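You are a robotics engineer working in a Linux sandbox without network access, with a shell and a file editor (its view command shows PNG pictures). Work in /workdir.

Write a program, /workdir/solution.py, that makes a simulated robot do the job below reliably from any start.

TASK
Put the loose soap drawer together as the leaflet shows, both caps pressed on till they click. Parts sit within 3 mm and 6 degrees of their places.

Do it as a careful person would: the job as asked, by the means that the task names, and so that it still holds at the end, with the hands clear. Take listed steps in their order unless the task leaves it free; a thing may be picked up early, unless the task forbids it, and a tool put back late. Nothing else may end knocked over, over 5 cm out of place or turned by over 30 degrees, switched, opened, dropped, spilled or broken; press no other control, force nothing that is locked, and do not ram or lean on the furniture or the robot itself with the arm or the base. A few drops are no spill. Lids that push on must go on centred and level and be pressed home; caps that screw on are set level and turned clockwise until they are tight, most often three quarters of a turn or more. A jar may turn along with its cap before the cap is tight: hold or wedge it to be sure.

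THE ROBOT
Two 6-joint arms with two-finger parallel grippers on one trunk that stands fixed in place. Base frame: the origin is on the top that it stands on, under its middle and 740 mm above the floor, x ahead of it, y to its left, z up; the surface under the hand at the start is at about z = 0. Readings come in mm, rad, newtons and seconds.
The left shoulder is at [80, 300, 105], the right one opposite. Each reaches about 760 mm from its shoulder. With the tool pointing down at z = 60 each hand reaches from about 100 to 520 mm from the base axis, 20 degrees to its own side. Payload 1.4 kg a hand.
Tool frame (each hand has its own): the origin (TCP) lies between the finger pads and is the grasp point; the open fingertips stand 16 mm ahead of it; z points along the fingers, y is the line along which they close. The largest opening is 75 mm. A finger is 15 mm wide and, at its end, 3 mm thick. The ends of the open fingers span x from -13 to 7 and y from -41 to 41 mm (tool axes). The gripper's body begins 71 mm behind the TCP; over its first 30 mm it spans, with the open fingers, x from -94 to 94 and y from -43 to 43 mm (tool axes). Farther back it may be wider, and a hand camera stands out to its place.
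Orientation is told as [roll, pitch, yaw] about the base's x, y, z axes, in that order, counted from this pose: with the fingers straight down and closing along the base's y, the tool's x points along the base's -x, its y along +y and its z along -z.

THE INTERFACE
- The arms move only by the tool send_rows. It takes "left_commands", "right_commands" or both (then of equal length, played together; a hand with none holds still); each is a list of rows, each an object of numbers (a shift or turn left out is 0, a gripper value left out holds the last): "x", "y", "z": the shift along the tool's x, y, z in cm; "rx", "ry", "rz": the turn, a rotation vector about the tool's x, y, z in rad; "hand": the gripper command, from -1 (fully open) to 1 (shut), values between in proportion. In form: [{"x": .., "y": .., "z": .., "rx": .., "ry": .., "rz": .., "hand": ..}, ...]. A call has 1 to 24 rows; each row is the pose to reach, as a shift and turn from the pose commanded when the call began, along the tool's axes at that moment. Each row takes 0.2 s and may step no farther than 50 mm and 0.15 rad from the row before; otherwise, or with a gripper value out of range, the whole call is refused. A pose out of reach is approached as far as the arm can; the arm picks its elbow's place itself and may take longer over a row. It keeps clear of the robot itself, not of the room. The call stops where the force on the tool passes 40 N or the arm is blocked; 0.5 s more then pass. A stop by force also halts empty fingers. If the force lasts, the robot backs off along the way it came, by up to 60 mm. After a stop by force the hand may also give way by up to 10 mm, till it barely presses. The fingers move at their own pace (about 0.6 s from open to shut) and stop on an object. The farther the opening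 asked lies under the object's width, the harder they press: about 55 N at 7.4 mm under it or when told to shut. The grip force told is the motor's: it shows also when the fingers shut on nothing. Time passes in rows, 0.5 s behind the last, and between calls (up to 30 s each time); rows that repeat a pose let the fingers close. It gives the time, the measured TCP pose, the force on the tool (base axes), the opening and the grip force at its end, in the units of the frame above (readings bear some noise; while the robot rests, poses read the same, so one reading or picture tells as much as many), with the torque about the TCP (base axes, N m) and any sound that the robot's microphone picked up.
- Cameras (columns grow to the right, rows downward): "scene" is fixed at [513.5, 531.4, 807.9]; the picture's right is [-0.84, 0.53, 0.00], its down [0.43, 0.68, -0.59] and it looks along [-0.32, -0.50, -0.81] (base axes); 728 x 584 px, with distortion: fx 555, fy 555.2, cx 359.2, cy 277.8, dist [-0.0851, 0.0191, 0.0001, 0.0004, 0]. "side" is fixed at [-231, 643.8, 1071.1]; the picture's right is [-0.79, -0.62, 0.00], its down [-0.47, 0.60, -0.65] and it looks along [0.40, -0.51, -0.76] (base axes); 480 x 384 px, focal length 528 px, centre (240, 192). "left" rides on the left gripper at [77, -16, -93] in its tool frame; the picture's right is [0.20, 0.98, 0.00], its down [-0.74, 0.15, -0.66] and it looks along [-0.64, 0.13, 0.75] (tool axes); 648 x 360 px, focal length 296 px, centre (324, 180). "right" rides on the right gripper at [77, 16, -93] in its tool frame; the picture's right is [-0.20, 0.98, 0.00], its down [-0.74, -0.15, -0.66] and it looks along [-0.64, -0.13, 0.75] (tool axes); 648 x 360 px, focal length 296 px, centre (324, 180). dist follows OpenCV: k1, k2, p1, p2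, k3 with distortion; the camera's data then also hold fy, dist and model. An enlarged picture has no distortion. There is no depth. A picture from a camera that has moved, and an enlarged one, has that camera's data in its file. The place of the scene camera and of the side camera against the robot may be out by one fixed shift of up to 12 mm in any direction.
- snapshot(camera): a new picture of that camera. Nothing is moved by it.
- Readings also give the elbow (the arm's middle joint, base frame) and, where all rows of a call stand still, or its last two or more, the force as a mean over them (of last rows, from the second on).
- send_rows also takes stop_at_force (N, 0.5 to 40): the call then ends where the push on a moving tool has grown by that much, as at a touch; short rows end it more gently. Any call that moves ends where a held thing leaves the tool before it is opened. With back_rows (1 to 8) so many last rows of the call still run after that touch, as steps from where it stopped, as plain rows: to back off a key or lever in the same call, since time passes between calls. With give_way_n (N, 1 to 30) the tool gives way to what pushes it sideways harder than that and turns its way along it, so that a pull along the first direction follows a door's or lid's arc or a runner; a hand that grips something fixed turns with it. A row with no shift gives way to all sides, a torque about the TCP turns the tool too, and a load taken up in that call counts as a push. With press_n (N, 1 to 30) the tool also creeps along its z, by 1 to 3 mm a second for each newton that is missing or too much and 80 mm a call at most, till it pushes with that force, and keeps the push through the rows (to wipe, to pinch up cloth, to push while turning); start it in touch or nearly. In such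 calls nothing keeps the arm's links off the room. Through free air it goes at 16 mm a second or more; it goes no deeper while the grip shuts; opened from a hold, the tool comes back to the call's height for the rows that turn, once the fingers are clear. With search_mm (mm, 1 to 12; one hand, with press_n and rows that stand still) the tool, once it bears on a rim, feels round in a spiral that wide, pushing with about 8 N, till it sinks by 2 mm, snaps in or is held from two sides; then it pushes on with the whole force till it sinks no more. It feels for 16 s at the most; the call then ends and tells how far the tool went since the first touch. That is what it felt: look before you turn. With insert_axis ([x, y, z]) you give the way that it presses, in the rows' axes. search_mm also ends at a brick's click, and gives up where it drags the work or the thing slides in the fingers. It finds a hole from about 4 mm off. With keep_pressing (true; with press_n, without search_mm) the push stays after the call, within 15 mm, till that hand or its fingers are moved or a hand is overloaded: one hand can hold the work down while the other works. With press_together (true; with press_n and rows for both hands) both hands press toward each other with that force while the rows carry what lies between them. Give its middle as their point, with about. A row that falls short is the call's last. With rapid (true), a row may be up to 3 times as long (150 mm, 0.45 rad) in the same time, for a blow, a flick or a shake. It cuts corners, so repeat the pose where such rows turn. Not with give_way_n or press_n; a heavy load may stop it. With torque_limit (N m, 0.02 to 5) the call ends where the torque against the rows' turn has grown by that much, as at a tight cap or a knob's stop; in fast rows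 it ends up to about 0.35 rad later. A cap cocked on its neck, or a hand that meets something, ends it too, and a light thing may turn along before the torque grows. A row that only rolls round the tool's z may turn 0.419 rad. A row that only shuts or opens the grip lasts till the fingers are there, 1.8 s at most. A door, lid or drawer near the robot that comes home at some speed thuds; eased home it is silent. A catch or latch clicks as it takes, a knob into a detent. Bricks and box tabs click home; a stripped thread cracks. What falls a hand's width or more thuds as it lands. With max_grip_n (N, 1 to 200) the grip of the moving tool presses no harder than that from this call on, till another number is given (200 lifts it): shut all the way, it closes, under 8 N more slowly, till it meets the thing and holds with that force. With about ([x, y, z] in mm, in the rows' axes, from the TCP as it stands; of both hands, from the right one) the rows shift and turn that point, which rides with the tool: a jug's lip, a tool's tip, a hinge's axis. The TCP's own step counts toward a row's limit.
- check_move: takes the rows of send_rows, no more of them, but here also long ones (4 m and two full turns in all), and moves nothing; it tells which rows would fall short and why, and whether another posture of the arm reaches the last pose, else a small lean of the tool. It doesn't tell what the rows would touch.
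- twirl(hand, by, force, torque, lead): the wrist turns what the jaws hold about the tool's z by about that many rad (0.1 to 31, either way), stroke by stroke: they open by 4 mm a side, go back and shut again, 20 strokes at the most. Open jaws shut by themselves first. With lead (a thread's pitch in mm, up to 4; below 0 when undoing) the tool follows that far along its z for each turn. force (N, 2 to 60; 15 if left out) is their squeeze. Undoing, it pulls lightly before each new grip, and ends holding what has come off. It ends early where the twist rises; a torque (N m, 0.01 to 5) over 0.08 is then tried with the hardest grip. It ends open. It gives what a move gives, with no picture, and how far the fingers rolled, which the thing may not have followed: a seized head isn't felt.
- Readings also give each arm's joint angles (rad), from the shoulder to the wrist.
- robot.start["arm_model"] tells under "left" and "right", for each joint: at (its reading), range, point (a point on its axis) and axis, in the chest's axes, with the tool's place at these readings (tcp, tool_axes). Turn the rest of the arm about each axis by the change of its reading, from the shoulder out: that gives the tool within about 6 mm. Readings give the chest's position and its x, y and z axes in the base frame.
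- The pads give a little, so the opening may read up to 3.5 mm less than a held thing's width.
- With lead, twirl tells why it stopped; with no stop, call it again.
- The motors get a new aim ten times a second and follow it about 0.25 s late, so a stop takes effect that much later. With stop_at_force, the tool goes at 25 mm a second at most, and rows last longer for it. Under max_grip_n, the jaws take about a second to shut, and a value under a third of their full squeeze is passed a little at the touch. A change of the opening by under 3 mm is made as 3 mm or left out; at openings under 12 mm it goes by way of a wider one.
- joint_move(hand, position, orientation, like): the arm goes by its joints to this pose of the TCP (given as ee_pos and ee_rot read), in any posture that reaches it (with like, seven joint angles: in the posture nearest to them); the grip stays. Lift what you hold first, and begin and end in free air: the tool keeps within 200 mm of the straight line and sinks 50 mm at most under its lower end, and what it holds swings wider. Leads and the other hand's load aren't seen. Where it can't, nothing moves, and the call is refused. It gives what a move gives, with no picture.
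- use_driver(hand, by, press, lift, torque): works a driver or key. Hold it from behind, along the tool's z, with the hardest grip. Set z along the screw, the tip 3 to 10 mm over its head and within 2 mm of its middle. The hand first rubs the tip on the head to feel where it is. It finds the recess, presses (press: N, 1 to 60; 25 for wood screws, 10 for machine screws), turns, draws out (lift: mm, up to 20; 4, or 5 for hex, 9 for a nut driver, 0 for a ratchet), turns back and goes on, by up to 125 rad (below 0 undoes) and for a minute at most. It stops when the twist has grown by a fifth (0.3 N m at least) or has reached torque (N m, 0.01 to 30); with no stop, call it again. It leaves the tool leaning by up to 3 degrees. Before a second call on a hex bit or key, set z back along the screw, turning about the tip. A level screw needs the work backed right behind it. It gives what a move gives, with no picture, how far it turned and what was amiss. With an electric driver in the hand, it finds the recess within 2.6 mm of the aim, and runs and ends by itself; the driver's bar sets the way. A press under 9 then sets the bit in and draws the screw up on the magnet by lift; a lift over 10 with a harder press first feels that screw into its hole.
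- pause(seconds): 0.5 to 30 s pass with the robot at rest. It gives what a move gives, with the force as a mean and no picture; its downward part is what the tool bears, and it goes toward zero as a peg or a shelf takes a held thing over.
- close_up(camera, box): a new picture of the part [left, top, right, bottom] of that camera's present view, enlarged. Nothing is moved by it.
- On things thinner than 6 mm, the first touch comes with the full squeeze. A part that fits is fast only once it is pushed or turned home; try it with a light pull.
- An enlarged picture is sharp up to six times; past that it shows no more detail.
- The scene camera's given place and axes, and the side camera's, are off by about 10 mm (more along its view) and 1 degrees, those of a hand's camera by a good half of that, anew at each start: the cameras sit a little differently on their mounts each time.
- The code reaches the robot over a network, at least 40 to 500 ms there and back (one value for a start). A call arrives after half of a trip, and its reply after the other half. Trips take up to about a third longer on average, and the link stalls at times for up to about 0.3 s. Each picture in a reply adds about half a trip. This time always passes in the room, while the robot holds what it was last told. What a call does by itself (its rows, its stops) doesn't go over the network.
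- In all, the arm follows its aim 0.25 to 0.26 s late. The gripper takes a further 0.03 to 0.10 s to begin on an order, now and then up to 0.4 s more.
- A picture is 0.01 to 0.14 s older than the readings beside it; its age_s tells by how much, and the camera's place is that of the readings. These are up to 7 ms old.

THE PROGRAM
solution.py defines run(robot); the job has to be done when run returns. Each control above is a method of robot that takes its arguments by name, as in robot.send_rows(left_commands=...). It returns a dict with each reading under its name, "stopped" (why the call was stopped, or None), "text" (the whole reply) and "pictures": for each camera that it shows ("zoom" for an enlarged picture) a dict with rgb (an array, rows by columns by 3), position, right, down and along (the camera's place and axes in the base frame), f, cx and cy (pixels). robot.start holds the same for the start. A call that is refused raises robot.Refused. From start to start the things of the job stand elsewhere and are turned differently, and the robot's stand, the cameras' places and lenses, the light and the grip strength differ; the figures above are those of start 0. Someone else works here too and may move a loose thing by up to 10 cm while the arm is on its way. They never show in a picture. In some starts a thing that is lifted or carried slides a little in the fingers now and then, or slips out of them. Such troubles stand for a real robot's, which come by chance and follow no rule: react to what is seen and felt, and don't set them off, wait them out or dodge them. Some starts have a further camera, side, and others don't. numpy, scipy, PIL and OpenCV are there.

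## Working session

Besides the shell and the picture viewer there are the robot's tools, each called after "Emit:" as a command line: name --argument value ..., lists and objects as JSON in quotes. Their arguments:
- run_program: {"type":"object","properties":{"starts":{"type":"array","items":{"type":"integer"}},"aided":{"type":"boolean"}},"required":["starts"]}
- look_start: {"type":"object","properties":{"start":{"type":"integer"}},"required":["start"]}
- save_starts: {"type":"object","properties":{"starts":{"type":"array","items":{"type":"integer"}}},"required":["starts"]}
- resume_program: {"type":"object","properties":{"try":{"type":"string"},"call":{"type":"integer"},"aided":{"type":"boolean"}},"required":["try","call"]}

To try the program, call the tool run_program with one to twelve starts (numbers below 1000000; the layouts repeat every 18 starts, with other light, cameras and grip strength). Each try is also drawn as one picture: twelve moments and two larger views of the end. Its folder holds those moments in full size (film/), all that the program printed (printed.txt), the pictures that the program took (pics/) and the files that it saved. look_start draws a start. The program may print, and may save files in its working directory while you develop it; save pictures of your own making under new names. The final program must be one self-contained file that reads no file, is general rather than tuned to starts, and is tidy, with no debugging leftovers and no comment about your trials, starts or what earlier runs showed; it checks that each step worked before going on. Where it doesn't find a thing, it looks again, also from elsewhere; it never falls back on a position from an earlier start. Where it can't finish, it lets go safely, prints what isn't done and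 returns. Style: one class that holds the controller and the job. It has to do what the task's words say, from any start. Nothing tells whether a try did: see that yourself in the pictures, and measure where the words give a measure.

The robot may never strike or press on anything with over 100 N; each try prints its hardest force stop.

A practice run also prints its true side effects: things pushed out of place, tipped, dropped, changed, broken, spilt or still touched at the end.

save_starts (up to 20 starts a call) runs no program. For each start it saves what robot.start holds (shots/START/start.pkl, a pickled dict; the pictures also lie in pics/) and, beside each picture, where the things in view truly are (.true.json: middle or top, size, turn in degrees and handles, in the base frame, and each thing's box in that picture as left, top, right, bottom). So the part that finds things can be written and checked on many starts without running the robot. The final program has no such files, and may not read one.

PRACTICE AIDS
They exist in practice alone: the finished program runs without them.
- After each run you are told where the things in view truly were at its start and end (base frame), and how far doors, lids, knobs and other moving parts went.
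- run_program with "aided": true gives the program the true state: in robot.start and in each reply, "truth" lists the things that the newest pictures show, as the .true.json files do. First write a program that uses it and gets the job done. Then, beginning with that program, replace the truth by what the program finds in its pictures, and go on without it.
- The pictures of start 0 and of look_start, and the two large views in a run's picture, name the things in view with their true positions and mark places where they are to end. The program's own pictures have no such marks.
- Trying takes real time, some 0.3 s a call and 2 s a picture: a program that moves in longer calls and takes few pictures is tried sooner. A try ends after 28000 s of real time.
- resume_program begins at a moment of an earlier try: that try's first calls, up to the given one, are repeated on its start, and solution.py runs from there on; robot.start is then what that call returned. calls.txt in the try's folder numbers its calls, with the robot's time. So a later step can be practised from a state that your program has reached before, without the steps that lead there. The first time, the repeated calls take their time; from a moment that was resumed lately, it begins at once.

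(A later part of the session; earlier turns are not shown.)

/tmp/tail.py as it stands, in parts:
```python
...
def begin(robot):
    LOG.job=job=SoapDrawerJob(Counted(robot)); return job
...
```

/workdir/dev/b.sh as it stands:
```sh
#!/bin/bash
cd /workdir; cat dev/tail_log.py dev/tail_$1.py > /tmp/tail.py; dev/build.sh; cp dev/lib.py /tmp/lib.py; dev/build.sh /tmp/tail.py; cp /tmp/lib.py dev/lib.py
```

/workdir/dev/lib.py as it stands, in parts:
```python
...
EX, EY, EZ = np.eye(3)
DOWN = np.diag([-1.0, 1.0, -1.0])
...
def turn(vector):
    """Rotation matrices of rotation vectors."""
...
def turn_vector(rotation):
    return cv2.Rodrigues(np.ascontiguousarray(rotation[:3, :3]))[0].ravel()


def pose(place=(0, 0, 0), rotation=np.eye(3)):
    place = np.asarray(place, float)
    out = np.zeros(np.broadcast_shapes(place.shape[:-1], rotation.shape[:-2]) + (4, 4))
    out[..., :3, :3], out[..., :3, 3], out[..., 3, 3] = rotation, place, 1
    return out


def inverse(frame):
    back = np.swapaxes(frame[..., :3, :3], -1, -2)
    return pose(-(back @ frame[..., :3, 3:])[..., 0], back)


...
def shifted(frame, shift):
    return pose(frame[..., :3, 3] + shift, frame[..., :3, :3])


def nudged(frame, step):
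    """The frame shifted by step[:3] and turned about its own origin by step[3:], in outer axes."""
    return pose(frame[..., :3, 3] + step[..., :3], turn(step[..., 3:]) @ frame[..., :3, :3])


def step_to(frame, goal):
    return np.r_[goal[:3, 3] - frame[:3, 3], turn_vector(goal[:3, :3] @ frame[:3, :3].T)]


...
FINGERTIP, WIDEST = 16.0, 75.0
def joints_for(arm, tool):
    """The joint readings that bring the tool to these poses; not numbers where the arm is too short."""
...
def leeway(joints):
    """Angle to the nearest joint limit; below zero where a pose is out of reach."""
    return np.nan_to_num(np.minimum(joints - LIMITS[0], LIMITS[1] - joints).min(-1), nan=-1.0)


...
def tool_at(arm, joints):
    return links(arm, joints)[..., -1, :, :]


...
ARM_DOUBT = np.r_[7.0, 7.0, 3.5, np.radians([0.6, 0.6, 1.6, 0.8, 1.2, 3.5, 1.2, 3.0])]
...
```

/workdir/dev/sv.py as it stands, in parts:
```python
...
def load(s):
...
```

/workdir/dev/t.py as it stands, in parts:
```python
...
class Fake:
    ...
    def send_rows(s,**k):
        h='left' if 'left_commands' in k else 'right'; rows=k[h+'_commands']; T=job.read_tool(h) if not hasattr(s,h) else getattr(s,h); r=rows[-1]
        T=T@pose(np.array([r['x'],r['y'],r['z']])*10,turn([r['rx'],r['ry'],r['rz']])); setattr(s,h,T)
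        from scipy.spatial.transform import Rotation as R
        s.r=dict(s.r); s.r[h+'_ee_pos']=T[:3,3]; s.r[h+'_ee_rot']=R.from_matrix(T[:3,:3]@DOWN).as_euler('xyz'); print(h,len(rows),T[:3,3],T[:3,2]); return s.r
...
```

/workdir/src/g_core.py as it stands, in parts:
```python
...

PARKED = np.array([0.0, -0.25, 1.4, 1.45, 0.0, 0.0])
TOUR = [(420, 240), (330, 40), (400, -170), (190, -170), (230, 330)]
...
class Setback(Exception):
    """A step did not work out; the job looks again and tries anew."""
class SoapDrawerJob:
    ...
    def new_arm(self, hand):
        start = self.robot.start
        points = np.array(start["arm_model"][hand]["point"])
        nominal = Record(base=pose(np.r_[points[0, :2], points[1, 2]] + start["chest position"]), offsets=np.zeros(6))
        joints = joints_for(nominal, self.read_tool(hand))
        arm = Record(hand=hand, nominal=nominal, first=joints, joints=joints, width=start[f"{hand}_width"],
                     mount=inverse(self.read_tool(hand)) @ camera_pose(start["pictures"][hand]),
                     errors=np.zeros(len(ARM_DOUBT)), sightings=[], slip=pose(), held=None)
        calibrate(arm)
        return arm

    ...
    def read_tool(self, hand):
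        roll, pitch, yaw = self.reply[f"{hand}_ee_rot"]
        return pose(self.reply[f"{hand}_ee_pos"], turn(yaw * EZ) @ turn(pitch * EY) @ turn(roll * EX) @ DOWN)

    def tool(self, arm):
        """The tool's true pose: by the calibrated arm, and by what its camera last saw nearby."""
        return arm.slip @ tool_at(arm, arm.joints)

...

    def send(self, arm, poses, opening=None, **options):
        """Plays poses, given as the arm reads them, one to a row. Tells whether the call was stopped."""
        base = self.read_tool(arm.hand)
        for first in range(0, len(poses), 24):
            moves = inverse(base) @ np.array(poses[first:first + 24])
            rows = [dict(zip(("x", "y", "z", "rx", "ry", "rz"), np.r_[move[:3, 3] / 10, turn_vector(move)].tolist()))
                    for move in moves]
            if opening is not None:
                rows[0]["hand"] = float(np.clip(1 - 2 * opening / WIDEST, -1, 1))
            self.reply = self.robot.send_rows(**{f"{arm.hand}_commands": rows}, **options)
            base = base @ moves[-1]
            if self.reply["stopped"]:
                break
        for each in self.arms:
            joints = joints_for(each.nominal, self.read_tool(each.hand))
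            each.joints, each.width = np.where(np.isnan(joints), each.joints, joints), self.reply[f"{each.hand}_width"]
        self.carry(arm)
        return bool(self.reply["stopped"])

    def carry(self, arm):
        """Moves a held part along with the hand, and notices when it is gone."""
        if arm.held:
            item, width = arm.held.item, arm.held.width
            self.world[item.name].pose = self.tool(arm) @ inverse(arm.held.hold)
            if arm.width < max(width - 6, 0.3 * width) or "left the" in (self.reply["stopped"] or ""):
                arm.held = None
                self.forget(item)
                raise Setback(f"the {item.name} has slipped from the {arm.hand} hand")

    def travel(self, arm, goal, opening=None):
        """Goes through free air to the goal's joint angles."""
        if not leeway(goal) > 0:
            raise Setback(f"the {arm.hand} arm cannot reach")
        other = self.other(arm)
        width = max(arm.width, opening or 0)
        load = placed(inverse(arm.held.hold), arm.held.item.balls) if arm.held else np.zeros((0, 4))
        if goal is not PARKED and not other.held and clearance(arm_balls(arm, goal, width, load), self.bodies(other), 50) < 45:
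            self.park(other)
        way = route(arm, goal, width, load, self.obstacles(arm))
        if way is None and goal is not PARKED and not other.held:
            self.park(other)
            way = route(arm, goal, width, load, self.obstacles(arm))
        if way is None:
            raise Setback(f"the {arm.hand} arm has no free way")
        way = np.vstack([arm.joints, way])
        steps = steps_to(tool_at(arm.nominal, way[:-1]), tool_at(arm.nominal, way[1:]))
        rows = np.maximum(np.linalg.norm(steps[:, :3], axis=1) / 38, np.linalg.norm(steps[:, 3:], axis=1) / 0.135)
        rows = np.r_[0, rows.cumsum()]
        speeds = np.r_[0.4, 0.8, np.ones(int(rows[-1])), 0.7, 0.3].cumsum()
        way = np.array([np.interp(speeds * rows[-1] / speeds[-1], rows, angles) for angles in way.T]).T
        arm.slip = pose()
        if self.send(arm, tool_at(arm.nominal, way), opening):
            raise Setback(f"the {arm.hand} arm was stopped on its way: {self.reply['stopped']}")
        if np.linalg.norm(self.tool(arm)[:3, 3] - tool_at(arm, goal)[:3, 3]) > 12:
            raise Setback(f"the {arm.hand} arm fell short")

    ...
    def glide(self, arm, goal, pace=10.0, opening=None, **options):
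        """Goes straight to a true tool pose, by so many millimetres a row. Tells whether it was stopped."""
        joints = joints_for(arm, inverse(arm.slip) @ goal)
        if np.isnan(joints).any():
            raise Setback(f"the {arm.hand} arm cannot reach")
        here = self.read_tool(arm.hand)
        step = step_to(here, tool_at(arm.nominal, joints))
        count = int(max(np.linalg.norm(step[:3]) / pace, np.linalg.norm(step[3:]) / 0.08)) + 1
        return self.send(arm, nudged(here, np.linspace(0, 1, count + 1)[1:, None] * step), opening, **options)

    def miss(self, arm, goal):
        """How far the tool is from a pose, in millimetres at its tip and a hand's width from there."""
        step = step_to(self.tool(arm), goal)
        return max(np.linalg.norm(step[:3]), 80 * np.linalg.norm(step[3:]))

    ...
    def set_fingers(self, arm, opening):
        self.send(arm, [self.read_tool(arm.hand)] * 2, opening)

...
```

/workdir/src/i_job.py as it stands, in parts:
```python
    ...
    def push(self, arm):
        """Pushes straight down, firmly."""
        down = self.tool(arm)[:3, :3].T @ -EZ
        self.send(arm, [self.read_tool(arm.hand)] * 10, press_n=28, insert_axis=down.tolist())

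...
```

```bash
cd /workdir && cat src/e_search.py
```

```text
# ---------------------------------------------------------------- finding things by their colour

COARSE = 2
BOARD_TOP = 12.0
WORKPLACE = np.array([[20.0, -540.0, 0.0], [660.0, 540.0, 90.0]])
MISTAKEN = {"red": "pink", "pink": "red", "blue": "purple", "green": "teal"}


def skin(form, count=150):
    """Patches of a shape's bulk: places and outward normals as long as the patches' areas."""
    pitch = np.sqrt(sum(2 * (s.high - s.low) @ np.roll(s.high - s.low, 1) for s in form.bulk) / count)
    rows = []
    for solid in form.bulk:
        size, middle = solid.high - solid.low, (solid.high + solid.low) / 2
        for axis, side in np.ndindex(3, 2):
            across, out = [other for other in range(3) if other != axis], (2 * side - 1) * np.eye(3)[axis]
            cells = np.maximum((size[across] / pitch).round(), 2).astype(int)
            points = np.tile(middle + out * size / 2, (cells.prod(), 1))
            points[:, across] = solid.low[across] + (np.indices(cells).reshape(2, -1).T + 0.5) / cells * size[across]
            for _ in range(12):
                points -= out * np.maximum(gaps([solid], points), 0)[:, None]
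            points = points[gaps([solid], points) < 0.5]
            normals = np.tile(out, (len(points), 1))
            if solid.kind == "rod" and axis < 2:
                normals = unit((points - middle) * [1, 1, 0]) * np.pi / 4
            rows.append(np.c_[points, normals * (size[across] / cells).prod()])
    return np.vstack(rows)


def coarse_rays(seen):
    """A view in coarse pixels: their colours and their rays."""
    width, height = seen.size // COARSE
    rgb = cv2.resize(seen.rgb[:height * COARSE, :width * COARSE], (width, height), interpolation=cv2.INTER_AREA)
    return rgb, pixel_rays(seen, (np.indices((height, width))[::-1].reshape(2, -1).T + 0.5) * COARSE - 0.5)


def backdrop(seen, scene):
    """For each coarse pixel, the depth and the index of the first body of the scene."""
    shape_ = tuple(seen.size[::-1] // COARSE)
    rays = coarse_rays(seen)[1].reshape(shape_ + (3,))[::2, ::2]
    layers = cast(scene, seen.camera.pose[:3, 3], rays.reshape(-1, 3))
    return [layer.reshape(rays.shape[:2]).repeat(2, 0).repeat(2, 1)[:shape_[0], :shape_[1]] for layer in layers]


def grown(mask, size):
    return cv2.dilate(mask.astype(np.uint8), np.ones((size, size))) > 0


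def white_balance(views, scene):
    """Gains for a camera's colours that make the drawer and its board neutral."""
    found = [np.ones((1, 3))]
    for seen in views:
        bodies = scene + blockers(seen)
        neutral = np.array([thing.name in ("drawer", "board") for thing in bodies] + [False])[backdrop(seen, bodies)[1]]
        rgb = coarse_rays(seen)[0][~grown(~neutral, 5)]
        found.append(rgb[(rgb.max(1) < 245) & (rgb.min(1) > 50)])
    rgb = np.vstack(found)
    return (1 / np.median(rgb / rgb.mean(1, keepdims=True), axis=0)).astype(np.float32)


def evidence(seen, colour, known):
    """A coarse map of a view: how far it sees, and how much each spot speaks for a new thing of a colour."""
    rgb, rays = coarse_rays(seen)
    scene = known + blockers(seen)
    depth, which = backdrop(seen, scene)
    behind = np.array([thing.form.colour for thing in scene] + ["white"])[which]
    if colour == "white":
        board = behind == "grey"
        bright = rgb.mean(-1)
        level = np.percentile(bright[board], 75) if board.sum() > 400 else 0.8 * np.median(bright)
        value = np.clip(3.0 * (bright / level - 1.08), 0, 1) * np.clip(2.0 - 6 * np.ptp(rgb, axis=-1) / (bright + 10), 0, 1)
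    else:
        value = likeness(rgb, colour)
    printed = np.array([thing.name == "leaflet" for thing in scene] + [False])[which]
    mixed = grown((behind == colour) | (behind == MISTAKEN.get(colour, "")) | printed, 5) & bool(known)
    value = np.where(mixed, np.minimum(value - 0.4, -0.02), value - 0.4)
    depth = cv2.erode(np.minimum(depth, 1e5).astype(np.float32), np.ones((3, 3)))
    return Record(seen=seen, rays=rays, value=value.astype(np.float32), depth=depth + 10)


def read_off(chart, points):
    """The map's values at points, and how large it shows them."""
    eye = chart.seen.camera.pose.astype(np.float32)
    x, y, depth = np.moveaxis((points - eye[:3, 3]) @ eye[:3, :3], -1, 0)
    scale = np.float32(chart.seen.f / COARSE) / np.maximum(depth, 30)
    (left, top), (height, width) = ((chart.seen.centre + 0.5) / COARSE).tolist(), chart.value.shape
    column, row = (x * scale + left).astype(np.int32), (y * scale + top).astype(np.int32)
    shown = (column > 0) & (column < width) & (row > 0) & (row < height) & (depth > 30)
    at = (row * width + column) * shown
    size = (shown & (depth < chart.depth.ravel()[at])) * (300 / np.maximum(depth, 30)) ** 2
    return chart.value.ravel()[at] * size, size


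def cover(charts, patches, frames):
    """For each pose: the area of the patches that the views show, weighted by the evidence, and unweighted."""
    points, back = apply(frames, patches[:, :3]).astype(np.float32), inverse(frames)
    gain, area = np.zeros(frames.shape[:-2]), np.zeros(frames.shape[:-2])
    for chart in charts:
        sight = unit(apply(back, chart.seen.camera.pose[None, :3, 3])[..., 0, :] - patches[:, :3].mean(0))
        facing = np.maximum(sight @ patches[:, 3:].T, 0)
        value, size = read_off(chart, points)
        gain, area = gain + (facing * value).sum(-1), area + (facing * size).sum(-1)
    return gain, area


def evolve(seeds, judge, middle, scatter, laps=14):
    """For each seed, the best pose found by varying it, with turns about a point of its own."""
    frames = (seeds @ pose(middle))[:, None].repeat(3, 1)
    scores, rows = judge(frames @ pose(-middle)), np.arange(len(seeds))[:, None]
    for lap in range(laps):
        steps = CHANCE.normal(size=(len(seeds), 36, 6)) * np.asarray(scatter)[..., None, :] * 0.84 ** lap
        young = nudged(frames.repeat(12, 1), steps * (CHANCE.random(steps.shape) < 0.6))
        frames, scores = np.concatenate([frames, young], 1), np.c_[scores, judge(young @ pose(-middle))]
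        best = np.argsort(-scores, axis=1)[:, :3]
        frames, scores = frames[rows, best], scores[rows, best]
    order = np.argsort(-scores[:, 0])
    return frames[order, 0] @ pose(-middle), scores[order, 0]


def upright(places, yaws):
    return pose(places, turn(np.multiply.outer(yaws, EZ)))


def stand(judge, form, frames):
    """The best pose of an upright thing, sought from the given ones."""
    seeds = frames[np.argsort(-judge(frames))[:6]]
    return evolve(seeds, judge, form.middle, [20, 20, 0, 0, 0, 0.06])[0][0]


def locate_board(views):
    """The drawer's pose, by the grey board on the wooden top."""
    charts, form = [evidence(seen, "grey", []) for seen in views], SHAPES["board"]
    top = skin(form, 200)
    top = top[top[:, 5] > 0]
    ring = np.array([(x, y, -BOARD_TOP) for x in np.linspace(-170, 150, 6) for y in (-360, 360)]
                    + [(-175, y, -BOARD_TOP) for y in np.linspace(-330, 330, 12)])
    ring = np.c_[ring, np.tile(top[0, 3:], (len(ring), 1))]
    frames = upright(CHANCE.uniform([200, -250, BOARD_TOP], [520, 250, BOARD_TOP], (1500, 3)), CHANCE.uniform(-0.6, 0.6, 1500))
    return stand(lambda at: cover(charts, top, at)[0] - cover(charts, ring, at)[0], form, frames)


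def locate_leaflet(views, known, drawer):
    """The leaflet stands behind the board."""
    charts, form = [evidence(seen, "white", known) for seen in views], SHAPES["leaflet"]
    for chart in charts:
        chart.value = likeness(coarse_rays(chart.seen)[0], "white") - np.float32(0.55)
    places = CHANCE.uniform([215, -250, -BOARD_TOP], [380, 250, -BOARD_TOP], (500, 3))
    patches = skin(form, 300)
    frames = drawer @ upright(places, CHANCE.uniform(-0.15, 0.15, 500))
    doubt = spread([10, 12, 0.5], [0.2, 0.2, 3])
    leaflet = body("leaflet", form, stand(lambda at: cover(charts, patches, at)[0], form, frames), doubt)
    search(frozen(views), leaflet, [leaflet], known + [leaflet])
    leaflet.doubt = doubt / 9
    fit(frozen(views), [leaflet], known + [leaflet])
    return body("leaflet", form, leaflet.pose)


def distinct(frames, form, most, apart, angle):
    """Indices of the first poses whose bulk differs from that of all before them."""
    size = (form.high - form.low) ** 2
    middles, masses = apply(frames, form.middle[None])[:, 0], frames[:, :3, :3] * size @ np.swapaxes(frames[:, :3, :3], 1, 2)
    marks = np.c_[middles / apart, masses.reshape(-1, 9) / (np.ptp(size) * angle), frames[:, 2, 2] ** 2 / 0.7]
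    kept, free = [], np.ones(len(frames), bool)
    while free.any() and len(kept) < most:
        kept.append(int(free.argmax()))
        free &= np.linalg.norm(marks - marks[kept[-1]], axis=1) > 1
    return kept


def locate(views, form, known):
    """Distinct poses of a loose part that cover most of its colour in the views, the best first."""
    charts = [evidence(seen, form.colour, known) for seen in views]
    spots = [np.zeros((0, 3))]
    for chart in charts:
        rays, eye = chart.rays[chart.value.ravel() > 0.1], chart.seen.camera.pose[:3, 3]
        rays = CHANCE.permutation(rays[rays[:, 2] < -0.05])[:500, None]
        heights = CHANCE.uniform(*WORKPLACE[:, 2], (len(rays), 12, 1))
        spots.append((eye + rays * (heights - eye[2]) / rays[..., 2:]).reshape(-1, 3))
    spots = np.vstack(spots)
    spots = spots[((spots >= WORKPLACE[0]) & (spots <= WORKPLACE[1])).all(1)].astype(np.float32)
    votes = sum(np.sign(value) * np.minimum(np.abs(value), 0.5) for value, _ in (read_off(chart, spots) for chart in charts))
    spots, votes = spots[votes > 0.05], votes[votes > 0.05].astype(float) ** 2
    if len(spots) < 3:
        return np.zeros((0, 4, 4))
    count = 2000
    faces = turn(np.pi / 2 * np.array([0 * EX, 0 * EX, 0 * EX, EX, -EX, EY, -EY, 2 * EX]))
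    lean = turn(CHANCE.normal(size=(count, 3)) * (CHANCE.random((count, 1)) < 0.15) * 0.6)
    frames = upright(spots[CHANCE.choice(len(spots), count, p=votes / votes.sum())], CHANCE.uniform(-np.pi, np.pi, count))
    frames = frames @ pose(rotation=lean @ CHANCE.choice(faces, count)) @ pose(-form.middle)
    patches = skin(form)
    area = np.linalg.norm(patches[:, 3:], axis=1).sum()

    def foot(at):
        return apply(at, patches[:, :3])[..., 2].min(-1)

    def judge(at):
        low = foot(at)
        return cover(charts, patches, at)[0] - 0.004 * area * (np.maximum(low - 20, 0) + np.maximum(-low, 0))

    frames = shifted(frames, EZ * (np.clip(foot(frames), 0, 60) - foot(frames))[:, None])
    frames = frames[np.argsort(-judge(frames))]
    seeds = frames[distinct(frames, form, 10, form.radius + 10, 0.9)]
    scatter = np.r_[[2 + form.radius / 8] * 3, [0.22] * 3]
    frames = evolve(seeds, judge, form.middle, scatter * [1, 1, 1, 0, 0, 1], 8)[0]
    frames, scores = evolve(frames[:7], judge, form.middle, 0.7 * scatter)
    frames = frames[(scores > 0.25 * scores[0]) & (scores > 0.04 * cover(charts, patches, frames)[1]) & (scores > 0.005 * area)]
    return frames[distinct(frames, form, 5, 5, 0.2)]


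def contradicted(views, thing, known):
    """Whether the views show much of the place of a thing without its colour."""
    patches = skin(thing.form)
    gain, area = cover([evidence(seen, thing.form.colour, known) for seen in views], patches, thing.pose[None])
    return area[0] > 0.15 * np.linalg.norm(patches[:, 3:], axis=1).sum() and gain[0] < -0.22 * area[0]


def frozen(views):
    """The views with cameras that a fit leaves alone."""
    return [Record(**{**vars(seen), "camera": body("", None, seen.camera.pose)}) for seen in views]


def merit(lines, thing):
    """How much the samples of a thing's outline speak for its pose."""
    return sum((agreement(line) - 0.45).sum() for line in lines if line.thing is thing)


def levelled(form, frame):
    """The nearest pose with a face level, and by how much it is turned."""
    axis = frame[:3, :3] @ np.round(frame[2, :3] / np.abs(frame[2, :3]).max() * 0.5001)
    lean = unit(np.cross(axis, EZ)) * np.arccos(min(unit(axis)[2], 1))
    return nudged(frame @ pose(form.middle), np.r_[0, 0, 0, lean]) @ pose(-form.middle), np.linalg.norm(lean)


def identify(item, views, known, frames):
    """The part at the best of the poses, or of their lookalikes, with its edges fitted to the views.

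    Its .lead tells by how much it beats the other lookalikes."""
    def fitted(frame, doubt):
        thing = body(item.name, item.form, frame, doubt)
        thing.merit = merit(fit(frozen(views), [thing], known + [thing]), thing)
        thing.merit += 3 * max(thing.pose[2, 2], 0) ** 8 + 3 * np.exp(-(levelled(item.form, thing.pose)[1] / 0.1) ** 2)
        return thing

    def ranked(things):
        return sorted(things, key=lambda thing: -thing.merit)

    found = ranked(fitted(frame, spread(3, 6)) for frame in frames)
    found = ranked(found[:1] + [fitted(levelled(item.form, thing.pose)[0], spread(3, [1, 1, 5])) for thing in found[:2]])
    best, *rest = ranked(fitted(found[0].pose @ flip, spread(1.5, 3)) for flip in item.lookalikes)
    best.lead, best.doubt = best.merit - rest[0].merit if rest else np.inf, None
    return best
```

```bash
cd /workdir && cat > dev/fr2.py <<'E'
import pickle,numpy as np,sys
np.set_printoptions(precision=1,suppress=True,linewidth=200)
L=pickle.load(open('runs/012_start3/data.pkl','rb'))
tag=np.array([l[0] for l in L]); C=np.array([l[1] for l in L]); Q=np.array([l[2] for l in L]); 
clock=np.array([l[4] for l in L])
for t in 'bc':
    i=np.flatnonzero(tag==t)
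    d=(C[i]-C[i-1])*1000; e=(Q[i]-C[i])*1000; need=(C[i]-Q[i-1])*1000; mv=(Q[i]-Q[i-1])*1000
    print(t,'mean err',e.mean(0),'sd',e.std(0),'stopped',sum(bool(L[k][5]) for k in i),'dt',np.mean(clock[i]-clock[i-1]))
    for j in range(6):
        o=np.argsort(need[:,j]); 
        print(' j',j,' '.join(f'{need[k,j]:.0f}:{e[k,j]:.0f}' for k in o[::2 if t=='b' else 1]))
i=np.flatnonzero(tag=='rest'); print(np.abs(Q[i]-Q[i-1]).max(0)*1000)
E
python dev/fr2.py
```

```text
b mean err [ 0.9  2.1 -2.4  0.9 -1.7 -0.2] sd [2.6 2.9 3.8 8.9 7.2 8.5] stopped 0 dt 1.22375
 j 0 -27:1 -25:-0 -19:6 -14:4 -10:3 -9:3 -9:2 -8:-0 -7:4 -7:5 -6:5 -5:2 -3:2 -3:3 -3:4 -3:-0 -2:1 -2:-1 -1:-0 -1:4 -1:2 -0:-0 -0:2 1:2 1:1 2:0 3:1 3:1 4:-2 5:-1 5:-2 6:0 7:-3 9:2 10:2 11:-2 12:4 15:-3 20:-3 22:-3
 j 1 -27:7 -21:5 -18:8 -16:2 -14:6 -12:3 -11:8 -8:5 -7:7 -6:4 -5:4 -4:4 -4:2 -4:1 -4:1 -4:3 -3:3 -3:-2 -2:3 -2:4 -1:5 -1:-1 -1:1 -1:7 0:2 0:3 1:-2 1:2 1:1 2:-4 3:-0 4:1 4:-4 8:2 8:-1 10:4 10:-3 12:1 14:-1 22:5
 j 2 -26:1 -23:-3 -17:-3 -12:12 -11:2 -9:2 -8:4 -6:0 -4:3 -3:5 -2:-1 -2:-1 -1:-4 -1:-0 1:-3 1:-1 2:3 2:0 3:-0 3:-1 3:-5 4:1 4:-5 5:-6 5:-4 5:-4 6:-2 6:-10 7:-3 7:-7 7:-4 8:-3 8:-8 9:-8 10:-1 11:0 12:-5 14:-4 17:-7 20:-9
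 j 3 -51:9 -44:18 -30:12 -25:13 -24:11 -20:12 -16:19 -16:10 -13:11 -13:7 -11:10 -10:6 -9:9 -9:8 -5:-1 -4:4 -2:-1 -0:2 1:0 1:-2 2:0 2:-2 3:-3 4:-4 4:-3 5:-6 5:-6 6:-6 7:-5 8:-5 8:-7 11:-6 14:-6 17:-12 17:-5 19:-10 23:-8 26:-8 30:-10 31:-7
 j 4 -38:8 -34:5 -30:8 -24:4 -21:7 -20:7 -15:4 -14:9 -11:7 -8:7 -7:4 -7:6 -6:4 -5:5 -3:3 -3:2 -2:-1 -0:-2 2:-3 3:-1 4:-4 5:-5 6:-6 6:-6 7:-5 9:-5 11:-8 12:-5 13:-9 14:-5 14:-10 16:-11 17:-11 19:-15 22:-10 24:-11 27:-12 29:-13 33:-12 38:-11
 j 5 -49:15 -36:10 -34:9 -26:6 -22:8 -20:12 -17:5 -15:9 -14:10 -12:6 -11:7 -10:6 -9:6 -8:5 -6:3 -5:5 -4:6 -3:2 -2:2 -1:1 -0:-2 -0:1 3:-2 4:-7 4:-4 5:-1 7:-4 7:-8 9:-11 11:-7 12:-12 13:-12 16:-9 17:-10 18:-10 18:-9 22:-14 23:-10 30:-13 55:-14
c mean err [ 0.3  3.3 -3.5  2.9  1.7 -0.6] sd [2.4 3.1 3.1 9.3 7.7 8.9] stopped 0 dt 1.2525000000000006
 j 0 -16:-3 -15:3 -14:-0 -14:1 -13:-4 -12:2 -11:-1 -11:5 -9:2 -9:0 -8:5 -6:3 -6:4 -6:2 -6:-0 -6:3 -5:4 -4:2 -3:0 -2:-1 -2:4 -2:0 -2:-0 -1:-3 -0:-1 1:2 1:-1 1:0 2:-2 2:2 2:-0 3:-3 3:0 4:-1 4:-1 6:-1 7:-1 7:-4 8:-2 12:-4
 j 1 -30:10 -27:4 -26:4 -21:7 -18:9 -17:5 -13:6 -10:7 -10:7 -10:3 -9:3 -8:8 -8:6 -7:0 -6:5 -6:6 -5:4 -4:5 -4:3 -4:4 -3:2 -3:5 -2:2 -1:1 -1:-0 -0:3 2:0 2:5 2:3 3:2 3:4 4:-3 4:-2 5:-0 5:2 6:-1 6:4 7:-2 14:-1 22:3
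 j 2 -23:-4 -21:-2 -21:-0 -18:1 -11:-1 -9:-2 -7:-2 -4:-3 -3:-1 -2:3 -2:-4 -2:-6 -0:1 0:-1 0:-2 1:-4 1:-1 1:-2 3:-1 4:-3 4:-7 4:-6 5:-4 6:-2 6:-1 7:-6 9:-8 10:0 10:-9 12:-0 13:-11 14:-6 14:-7 14:-9 16:-7 19:-7 19:-4 20:-3 21:-5 21:-7
 j 3 -66:11 -52:16 -42:15 -27:13 -22:12 -21:13 -21:15 -21:10 -18:15 -17:16 -15:10 -15:13 -14:13 -13:11 -12:7 -11:9 -9:9 -7:5 -5:4 -5:9 -2:2 -2:6 -1:2 4:-1 7:-4 8:-6 8:-5 9:-7 11:-11 12:-7 13:-6 14:-7 16:-9 23:-10 25:-7 29:-8 36:-5 39:-9 40:-7 48:-10
 j 4 -55:8 -52:11 -51:11 -46:12 -24:12 -23:6 -22:10 -22:11 -21:12 -19:7 -18:9 -17:13 -12:11 -12:9 -10:7 -10:3 -8:5 -6:4 -6:5 -4:2 -4:3 -3:-0 -0:0 -0:-2 1:0 3:-3 3:-2 5:-4 5:-7 6:-3 6:-7 9:-10 13:-8 14:-6 17:-4 23:-11 23:-5 37:-13 41:-7 49:-12
 j 5 -56:13 -51:12 -42:9 -32:9 -31:14 -31:11 -25:10 -19:10 -19:10 -15:4 -12:10 -12:4 -9:7 -5:6 -5:2 -2:2 -2:1 -2:1 -2:3 -1:1 -0:1 0:1 1:-4 2:-4 2:1 6:-2 7:-7 14:-13 15:-12 15:-10 16:-9 20:-11 21:-13 21:-8 22:-12 22:-15 27:-7 30:-10 40:-13 64:-14
[2.9 2.9 2.4 3.9 7.  3.2]
```

```bash
cd /workdir && cat >> dev/fr2.py <<'E'
J=np.array([l[3] for l in L])[:,[0,1,3,4,5,6]]
for sg in ([-1,1,1,1,1,1],):
    for j in range(6):
        p=np.polyfit(J[:,j],Q[:,j],1); print(j,np.round(p,4).tolist(),np.std(Q[:,j]-np.polyval(p,J[:,j]))*1000)
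S=np.sign([np.polyfit(J[:,j],Q[:,j],1)[0] for j in range(6)]); J=J*S; J+= (Q-J).mean(0)
for k in i: print((Q[k]-Q[k-1])*1000,(J[k]-J[k-1])*1000,(J[k]-C[k])*1000, L[k][6]-L[k-1][6])
print()
i=np.flatnonzero(tag=='b')
for j in range(6):
    need=(C[i]-J[i-1])*1000; e=(J[i]-C[i])*1000
    o=np.argsort(need[:,j]); 
    print(' j',j,' '.join(f'{need[k,j]:.0f}:{e[k,j]:.0f}' for k in o))
E
python dev/fr2.py | tail -28; ls runs/012_start3; head -c 1500 runs/012_start3/calls.txt
```

```text
 j 4 -55:8 -52:11 -51:11 -46:12 -24:12 -23:6 -22:10 -22:11 -21:12 -19:7 -18:9 -17:13 -12:11 -12:9 -10:7 -10:3 -8:5 -6:4 -6:5 -4:2 -4:3 -3:-0 -0:0 -0:-2 1:0 3:-3 3:-2 5:-4 5:-7 6:-3 6:-7 9:-10 13:-8 14:-6 17:-4 23:-11 23:-5 37:-13 41:-7 49:-12
 j 5 -56:13 -51:12 -42:9 -32:9 -31:14 -31:11 -25:10 -19:10 -19:10 -15:4 -12:10 -12:4 -9:7 -5:6 -5:2 -2:2 -2:1 -2:1 -2:3 -1:1 -0:1 0:1 1:-4 2:-4 2:1 6:-2 7:-7 14:-13 15:-12 15:-10 16:-9 20:-11 21:-13 21:-8 22:-12 22:-15 27:-7 30:-10 40:-13 64:-14
[2.9 2.9 2.4 3.9 7.  3.2]
0 [-1.0019, 0.0004] 0.7935332861371762
1 [0.995, -0.0008] 0.9302705555837857
2 [0.9983, 0.0025] 1.0051052150849253
3 [1.0012, -0.0006] 1.000845754660757
4 [1.0001, -1.5708] 0.9303174996739748
5 [1.0011, -0.0001] 1.0424078517877287
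[ 0.8 -0.2  0.5 -3.3 -0.6 -1. ] [ 0. -2.  0. -4.  0. -1.] [ 3.   1.9 -1.2  7.9 -1.8  2.5] [ 0.3  1.  -1.2]
[-1.5 -0.5  0.5 -3.9  1.5  0.9] [ 0.  0.  0. -3.  0.  0.] [-2.7 -0.3  2.1  9.9  1.9  9.8] [0.9 0.5 0.6]
[-0.6 -2.9  1.1  0.1  6.8 -1.6] [ 0. -2. -1.  4.  6. -2.] [-4.2  4.4 -1.7 -5.1 -5.2  9. ] [-1.4 -0.3 -0.4]
[0. 0. 0. 0. 0. 0.] [0. 0. 0. 0. 0. 0.] [ 0.8  1.1 -2.  -1.4 -4.5  0.3] [ 0.3 -0.1  0.2]
[ 1.4 -0.1 -0.1 -1.6 -0.4 -1.4] [ 1.  0.  0. -2.  0.  0.] [ 0.7  1.2 -2.9  7.8 -5.8  6.5] [ 0.5 -0.5 -0.1]
[ 0.3 -0.8  0.7 -2.9  0.2 -0.5] [ 1. -1.  2. -4. -2. -2.] [  7.4   1.8  -3.4  14.6 -10.3  -5.4] [2.  0.3 1.6]
[0. 0. 0. 0. 0. 0.] [0. 0. 0. 0. 0. 0.] [  1.6   2.3  -2.3  11.3 -10.   -9.4] [ 0.  -0.5 -0.6]
[ 0.4 -0.1  0.1  0.  -0.2 -0.3] [0. 0. 0. 0. 0. 0.] [-2.3  4.  -5.4 -5.  -2.8  3.2] [ 1.5 -0.1 -0.7]
[-2.9 -0.7  2.4  0.7  7.   1. ] [-3.  0.  0.  2.  7.  0.] [-1.5  2.2 -4.5 -5.3 -3.9  4.1] [-0.6  2.1 -1.7]
[ 0.9  0.3 -0.1  0.6  0.9  3. ] [2. 0. 0. 1. 0. 3.] [-0.2  0.2 -1.1 -5.8 -6.5 -8.5] [-1.6 -1.   0.3]
[-0.3  0.3 -0.2 -0.2  1.   3.2] [0. 2. 0. 0. 0. 4.] [ 1.7 -0.  -1.   3.9  3.4 -8.8] [-0.1  0.1 -1. ]
[ 0.1  0.5 -0.6 -0.1 -3.  -0. ] [ 0.  0.  0. -2. -3.  0.] [ 0.5 12.4 -6.  15.4  7.9 -3.1] [-0.5  0.8 -0.2]

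 j 0 -29:1 -26:2 -24:-0 -20:8 -19:5 -15:8 -15:5 -13:6 -11:2 -10:3 -9:4 -9:2 -9:1 -8:1 -7:3 -7:4 -7:5 -7:-0 -6:6 -6:4 -6:-1 -6:4 -4:0 -4:2 -3:4 -3:-1 -3:3 -3:3 -3:1 -3:1 -3:-0 -2:0 -2:2 -2:0 -2:2 -2:-2 -2:2 -2:2 -2:-1 -1:-3 -1:-1 -1:1 -1:-0 -1:2 -0:2 0:2 0:1 0:-2 1:-3 1:1 2:5 2:1 3:-3 3:1 3:1 3:-3 4:-1 4:0 4:-1 4:1 4:-3 5:-1 6:0 6:-2 7:-1 7:3 9:3 10:2 10:3 11:0 11:-1 12:4 12:-1 13:-2 15:-2 18:-1 19:-3 21:0 21:-4 22:-2
 j 1 -27:6 -24:8 -22:6 -21:-2 -19:8 -18:6 -18:4 -15:4 -14:5 -13:6 -13:8 -11:8 -11:4 -8:3 -8:6 -7:3 -7:4 -6:4 -6:4 -6:6 -6:6 -5:4 -5:-1 -5:3 -4:4 -4:3 -4:4 -4:4 -4:2 -4:4 -3:1 -3:5 -3:3 -3:1 -3:-0 -3:3 -2:4 -2:2 -2:2 -2:4 -2:7 -2:-2 -2:4 -2:3 -1:3 -1:1 -0:0 -0:1 -0:3 -0:2 -0:0 -0:0 0:2 0:1 1:5 2:2 2:-2 2:-0 3:0 3:-1 3:1 3:1 3:-3 4:-4 4:-0 6:1 7:0 7:-0 8:1 8:4 8:3 10:-2 10:-0 11:-2 11:-6 14:0 14:-2 14:-1 22:4 25:0
 j 2 -26:-0 -22:-1 -22:2 -19:0 -18:-5 -16:-3 -12:11 -10:-0 -9:-3 -9:0 -9:2 -9:5 -7:-2 -7:-2 -6:1 -4:1 -4:3 -3:3 -3:-4 -3:-1 -2:-5 -2:-0 -1:5 -1:-3 -0:-3 0:-2 0:-0 1:-1 1:-3 1:-1 1:3 1:-0 2:-3 2:0 2:-7 2:-2 3:-1 3:-4 3:-1 4:-6 4:3 4:-6 4:-1 4:-6 5:-5 5:-7 5:-5 5:-3 5:-3 5:-2 5:-1 6:-2 6:1 7:-5 7:-7 7:-9 7:-5 7:-2 7:-2 7:-5 8:-8 8:-3 8:-8 8:-1 9:-6 9:-4 9:-9 9:-8 9:-0 10:-7 10:-7 12:-4 12:-5 13:-0 14:-10 14:-4 16:-3 17:-7 19:-7 21:-9
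 j 3 -50:9 -46:18 -45:19 -34:15 -31:14 -31:13 -27:13 -24:12 -24:12 -19:12 -19:10 -19:19 -17:17 -16:11 -16:16 -14:9 -13:8 -13:8 -13:14 -13:11 -12:10 -12:10 -10:10 -10:9 -9:9 -8:8 -8:8 -8:6 -5:1 -5:-1 -4:4 -3:0 -3:3 -2:2 -2:-0 -0:0 -0:5 -0:1 0:-0 1:-2 2:-0 2:-1 3:-3 3:-4 3:-1 3:-3 3:-3 3:-2 5:-5 5:-5 5:-3 5:-5 5:-5 5:-5 5:-5 6:-6 6:-3 7:-4 9:-2 10:-8 10:-6 11:-10 12:-10 13:-6 13:-6 15:-15 16:-5 17:-8 17:-12 17:-8 18:-9 20:-6 23:-8 25:-16 26:-6 28:-9 28:-10 30:-11 31:-5 43:-14
 j 4 -38:8 -35:5 -35:9 -31:8 -29:11 -29:11 -25:4 -24:10 -22:8 -22:8 -20:9 -15:10 -15:2 -15:8 -14:5 -12:5 -11:8 -8:8 -8:3 -7:7 -7:6 -7:6 -7:3 -6:5 -6:1 -5:5 -5:2 -5:5 -3:2 -3:3 -2:3 -2:4 -2:-0 -2:2 0:-2 0:-2 2:-2 3:-3 3:1 3:-3 3:-2 5:-4 5:-3 5:-3 6:-4 6:-5 6:-4 7:-7 8:-6 8:-7 10:-5 10:-10 11:-8 11:-4 12:-5 12:-6 13:-9 13:-10 13:-7 13:-5 15:-12 15:-8 16:-6 17:-12 17:-10 17:-16 18:-9 21:-8 22:-8 24:-14 26:-8 27:-13 28:-10 30:-9 31:-13 33:-9 34:-9 35:-12 39:-11 50:-12
 j 5 -50:15 -41:12 -36:9 -35:7 -34:11 -27:4 -26:12 -25:9 -22:9 -19:11 -18:5 -18:11 -17:14 -15:9 -15:10 -14:9 -13:12 -12:8 -12:10 -12:9 -12:7 -11:9 -11:9 -10:10 -10:8 -9:5 -7:5 -6:4 -5:3 -5:4 -5:5 -5:5 -4:4 -3:1 -3:3 -2:4 -2:2 -1:1 -1:1 -1:1 0:-0 1:1 1:1 2:-2 2:-2 3:-5 3:-3 4:-7 4:-3 5:0 5:-6 6:-6 6:-5 7:-7 8:-6 8:-6 10:-10 11:-9 11:-11 11:-11 11:-9 13:-9 14:-8 15:-10 15:-6 16:-11 18:-11 19:-10 19:-12 19:-11 19:-12 20:-14 22:-13 23:-11 24:-8 27:-9 29:-15 33:-14 56:-14 64:-19
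calls.txt
data.pkl
film
film.png
pics
printed.txt
solution.py
1 3.4 s send_rows
2 4.5 s send_rows
3 5.5 s send_rows
4 6.5 s send_rows
5 7.4 s send_rows
6 8.4 s send_rows
7 9.4 s send_rows
8 10.4 s send_rows
9 11.4 s send_rows
10 12.4 s send_rows
11 13.4 s send_rows
12 14.3 s send_rows
13 15.3 s send_rows
14 16.4 s send_rows
15 17.4 s send_rows
16 18.4 s send_rows
17 19.4 s send_rows
18 20.4 s send_rows
19 21.4 s send_rows
20 22.5 s send_rows
21 23.5 s send_rows
22 24.5 s send_rows
23 25.7 s send_rows
24 26.7 s send_rows
25 27.8 s send_rows
26 28.8 s send_rows
27 29.8 s send_rows
28 30.8 s send_rows
29 31.8 s send_rows
30 32.9 s send_rows
31 33.9 s send_rows
32 34.9 s send_rows
33 35.9 s send_rows
34 36.9 s send_rows
35 38.1 s send_rows
36 39.1 s send_rows
37 40.1 s send_rows
38 41.1 s send_rows
39 42.3 s send_rows
40 43.5 s send_rows
41 44.7 s send_rows
42 45.7 s send_rows
43 46.8 s send_rows
44 47.8 s send_rows
45 48.8 s send_rows
46 49.8 s send_rows
47 50.8 s send_rows
48 51.8 s send_rows
49 52.8 s send_rows
50 54.0 s send_rows
51 55.2 s send_rows
52 56.2 s send_rows
53 57.3 s send_rows
54 58.3 s send_rows
55 59.3 s send_rows
56 60.4 s send_rows
57 61.4 s send_rows
58 62.5 s send_rows
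59 63.4 s send_rows
60 64.4 s send_rows
61 65.4 s send_rows
62 66.4 s send_rows
63 67.5 s send_rows
64 68.5 s send_rows
65 69.5 s send_rows
66 70.5 s send_rows
67 71.9 s send_rows
68 73.1 s send_rows
69 74.1 s send_rows
70 75.3 s send_rows
71 76.5 s send_rows
72 77.7 s send_rows
73 79.0 s send_rows
74 80.4 s send_rows
75 81.8 s send_rows
76 82.8 s send_r
```

```bash
cd /workdir && python - <<'E'
import re
s=open('src/g_core.py').read()
a=s.index('    def send(self'); b=s.index('    def carry(self')
s=s[:a]+'''    def note(self, reply):
        """Takes in the readings of a reply."""
        self.reply = reply
        for arm in self.arms:
            joints = joints_for(arm.nominal, self.read_tool(arm.hand))
            arm.joints, arm.width = np.where(np.isnan(joints), arm.joints, joints), reply[f"{arm.hand}_width"]
            if arm.held:
                self.world[arm.held.item.name].pose = self.tool(arm) @ inverse(arm.held.hold)

    def send(self, arm, way, opening=None, learn=0.5, **options):
        """Plays joint readings, one to a row, each joint led by what its friction takes. Tells whether it was stopped.

        Of what the arm then falls short, the share to learn is put down to its weight, and made up from now on."""
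        aims, base = [], tool_at(arm.nominal, arm.joints + arm.lead)
        for joints, step in zip(way, np.diff(way, axis=0, prepend=[arm.joints])):
            arm.lead = np.clip(arm.lead + 7 * step, -arm.friction, arm.friction)
            aims.append(tool_at(arm.nominal, joints + arm.lead))
        for first in range(0, len(aims), 24):
            moves = inverse(base) @ np.array(aims[first:first + 24])
            rows = [dict(zip(("x", "y", "z", "rx", "ry", "rz"), np.r_[move[:3, 3] / 10, turn_vector(move)].tolist()))
                    for move in moves]
            if opening is not None:
                rows[0]["hand"] = float(np.clip(1 - 2 * opening / WIDEST, -1, 1))
            self.note(self.robot.send_rows(**{f"{arm.hand}_commands": rows}, **options))
            base = base @ moves[-1]
            if self.reply["stopped"]:
                break
        lost = self.reply["stopped"] or "press_n" in options
        arm.lead = 0 * arm.lead if lost else arm.lead + (1 - learn) * (way[-1] - arm.joints)
        self.carry(arm)
        return bool(self.reply["stopped"])

'''+s[b:]
s=s.replace('''        """Moves a held part along with the hand, and notices when it is gone."""''','''        """Moves a held part along with the hand, and notices when it is gone."""''')
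s=s.replace("errors=np.zeros(len(ARM_DOUBT)), sightings=[], slip=pose(), held=None)","errors=np.zeros(len(ARM_DOUBT)), sightings=[], slip=pose(), held=None, lead=np.zeros(6),\n                     friction=FRICTION.copy())")
s=s.replace("PARKED = ","FRICTION = np.array([2.3, 3.0, 3.0, 10.0, 9.0, 11.0]) / 1000\nPARKED = ",1)
s=s.replace("/ 0.135)","/ 0.115)")
s=s.replace("if self.send(arm, tool_at(arm.nominal, way), opening):","if self.send(arm, way, opening, 0.9):")
a=s.index('        joints = joints_for(arm, inverse(arm.slip) @ goal)\n'); b=s.index('    def miss(')
s=s[:a]+'''        here = self.tool(arm)
        step = step_to(here, goal)
        count = int(max(np.linalg.norm(step[:3]) / pace, np.linalg.norm(step[3:]) / 0.08)) + 1
        way = joints_for(arm, inverse(arm.slip) @ nudged(here, np.linspace(0, 1, count + 1)[1:, None] * step))
        if np.isnan(way).any():
            raise Setback(f"the {arm.hand} arm cannot reach")
        return self.send(arm, way, opening, **options)

'''+s[b:]
s=s.replace("self.send(arm, [self.read_tool(arm.hand)] * 2, opening)","self.send(arm, [arm.joints] * 2, opening, 0)")
open('src/g_core.py','w').write(s)
s=open('src/i_job.py').read()
s=s.replace("self.send(arm, [self.read_tool(arm.hand)] * 10, press_n","self.send(arm, [arm.joints] * 10, press_n")
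open('src/i_job.py','w').write(s)
E
cat > dev/tail_f.py <<'E'
def run(robot):
    job=begin(robot); rng=np.random.default_rng(1); log=[]
    for arm,sd in zip(job.arms,(1,-1)):
        for T in (pose([330,sd*200,170],turn(-0.35*EY)@turn(-0.2*sd*EX)@DOWN),pose([400,sd*100,160],turn(-0.6*EY)@turn(0.3*sd*EX)@turn(EZ)@DOWN)):
            q=joints_for(arm,T); 
            if not leeway(q)>0: print('skip'); continue
            job.send(arm,np.linspace(arm.joints,q,20)[1:],None,0.9)
            for k in range(30):
                kind=k%5
                goal=job.tool(arm)
                if kind==0: goal=nudged(T,np.r_[rng.normal(size=3)*6,rng.normal(size=3)*0.02]); G=goal
                elif kind in(1,2): goal=G
                elif kind==3: goal=shifted(G,-4*EZ)
                else: goal=shifted(G,-20*EZ)
                q0=arm.joints; T0=job.tool(arm)
                job.glide(arm,goal,5,**(dict(stop_at_force=15) if kind==4 else {}))
                rec=[arm.hand,kind,q0,joints_for(arm,goal),arm.joints,step_to(T0,goal),step_to(job.tool(arm),goal),job.reply['stopped'],np.array(job.reply[arm.hand+'_contact_force'])]
                if k<10:
                    for _ in range(2):
                        job.note(robot.pause(seconds=0.5)); rec.append(step_to(job.tool(arm),goal))
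                log.append(rec)
        job.send(arm,np.linspace(arm.joints,PARKED,24)[1:],None,0.9)
    pickle.dump(log,open('data.pkl','wb'))
E
dev/b.sh f
```

```text
(no output)
```

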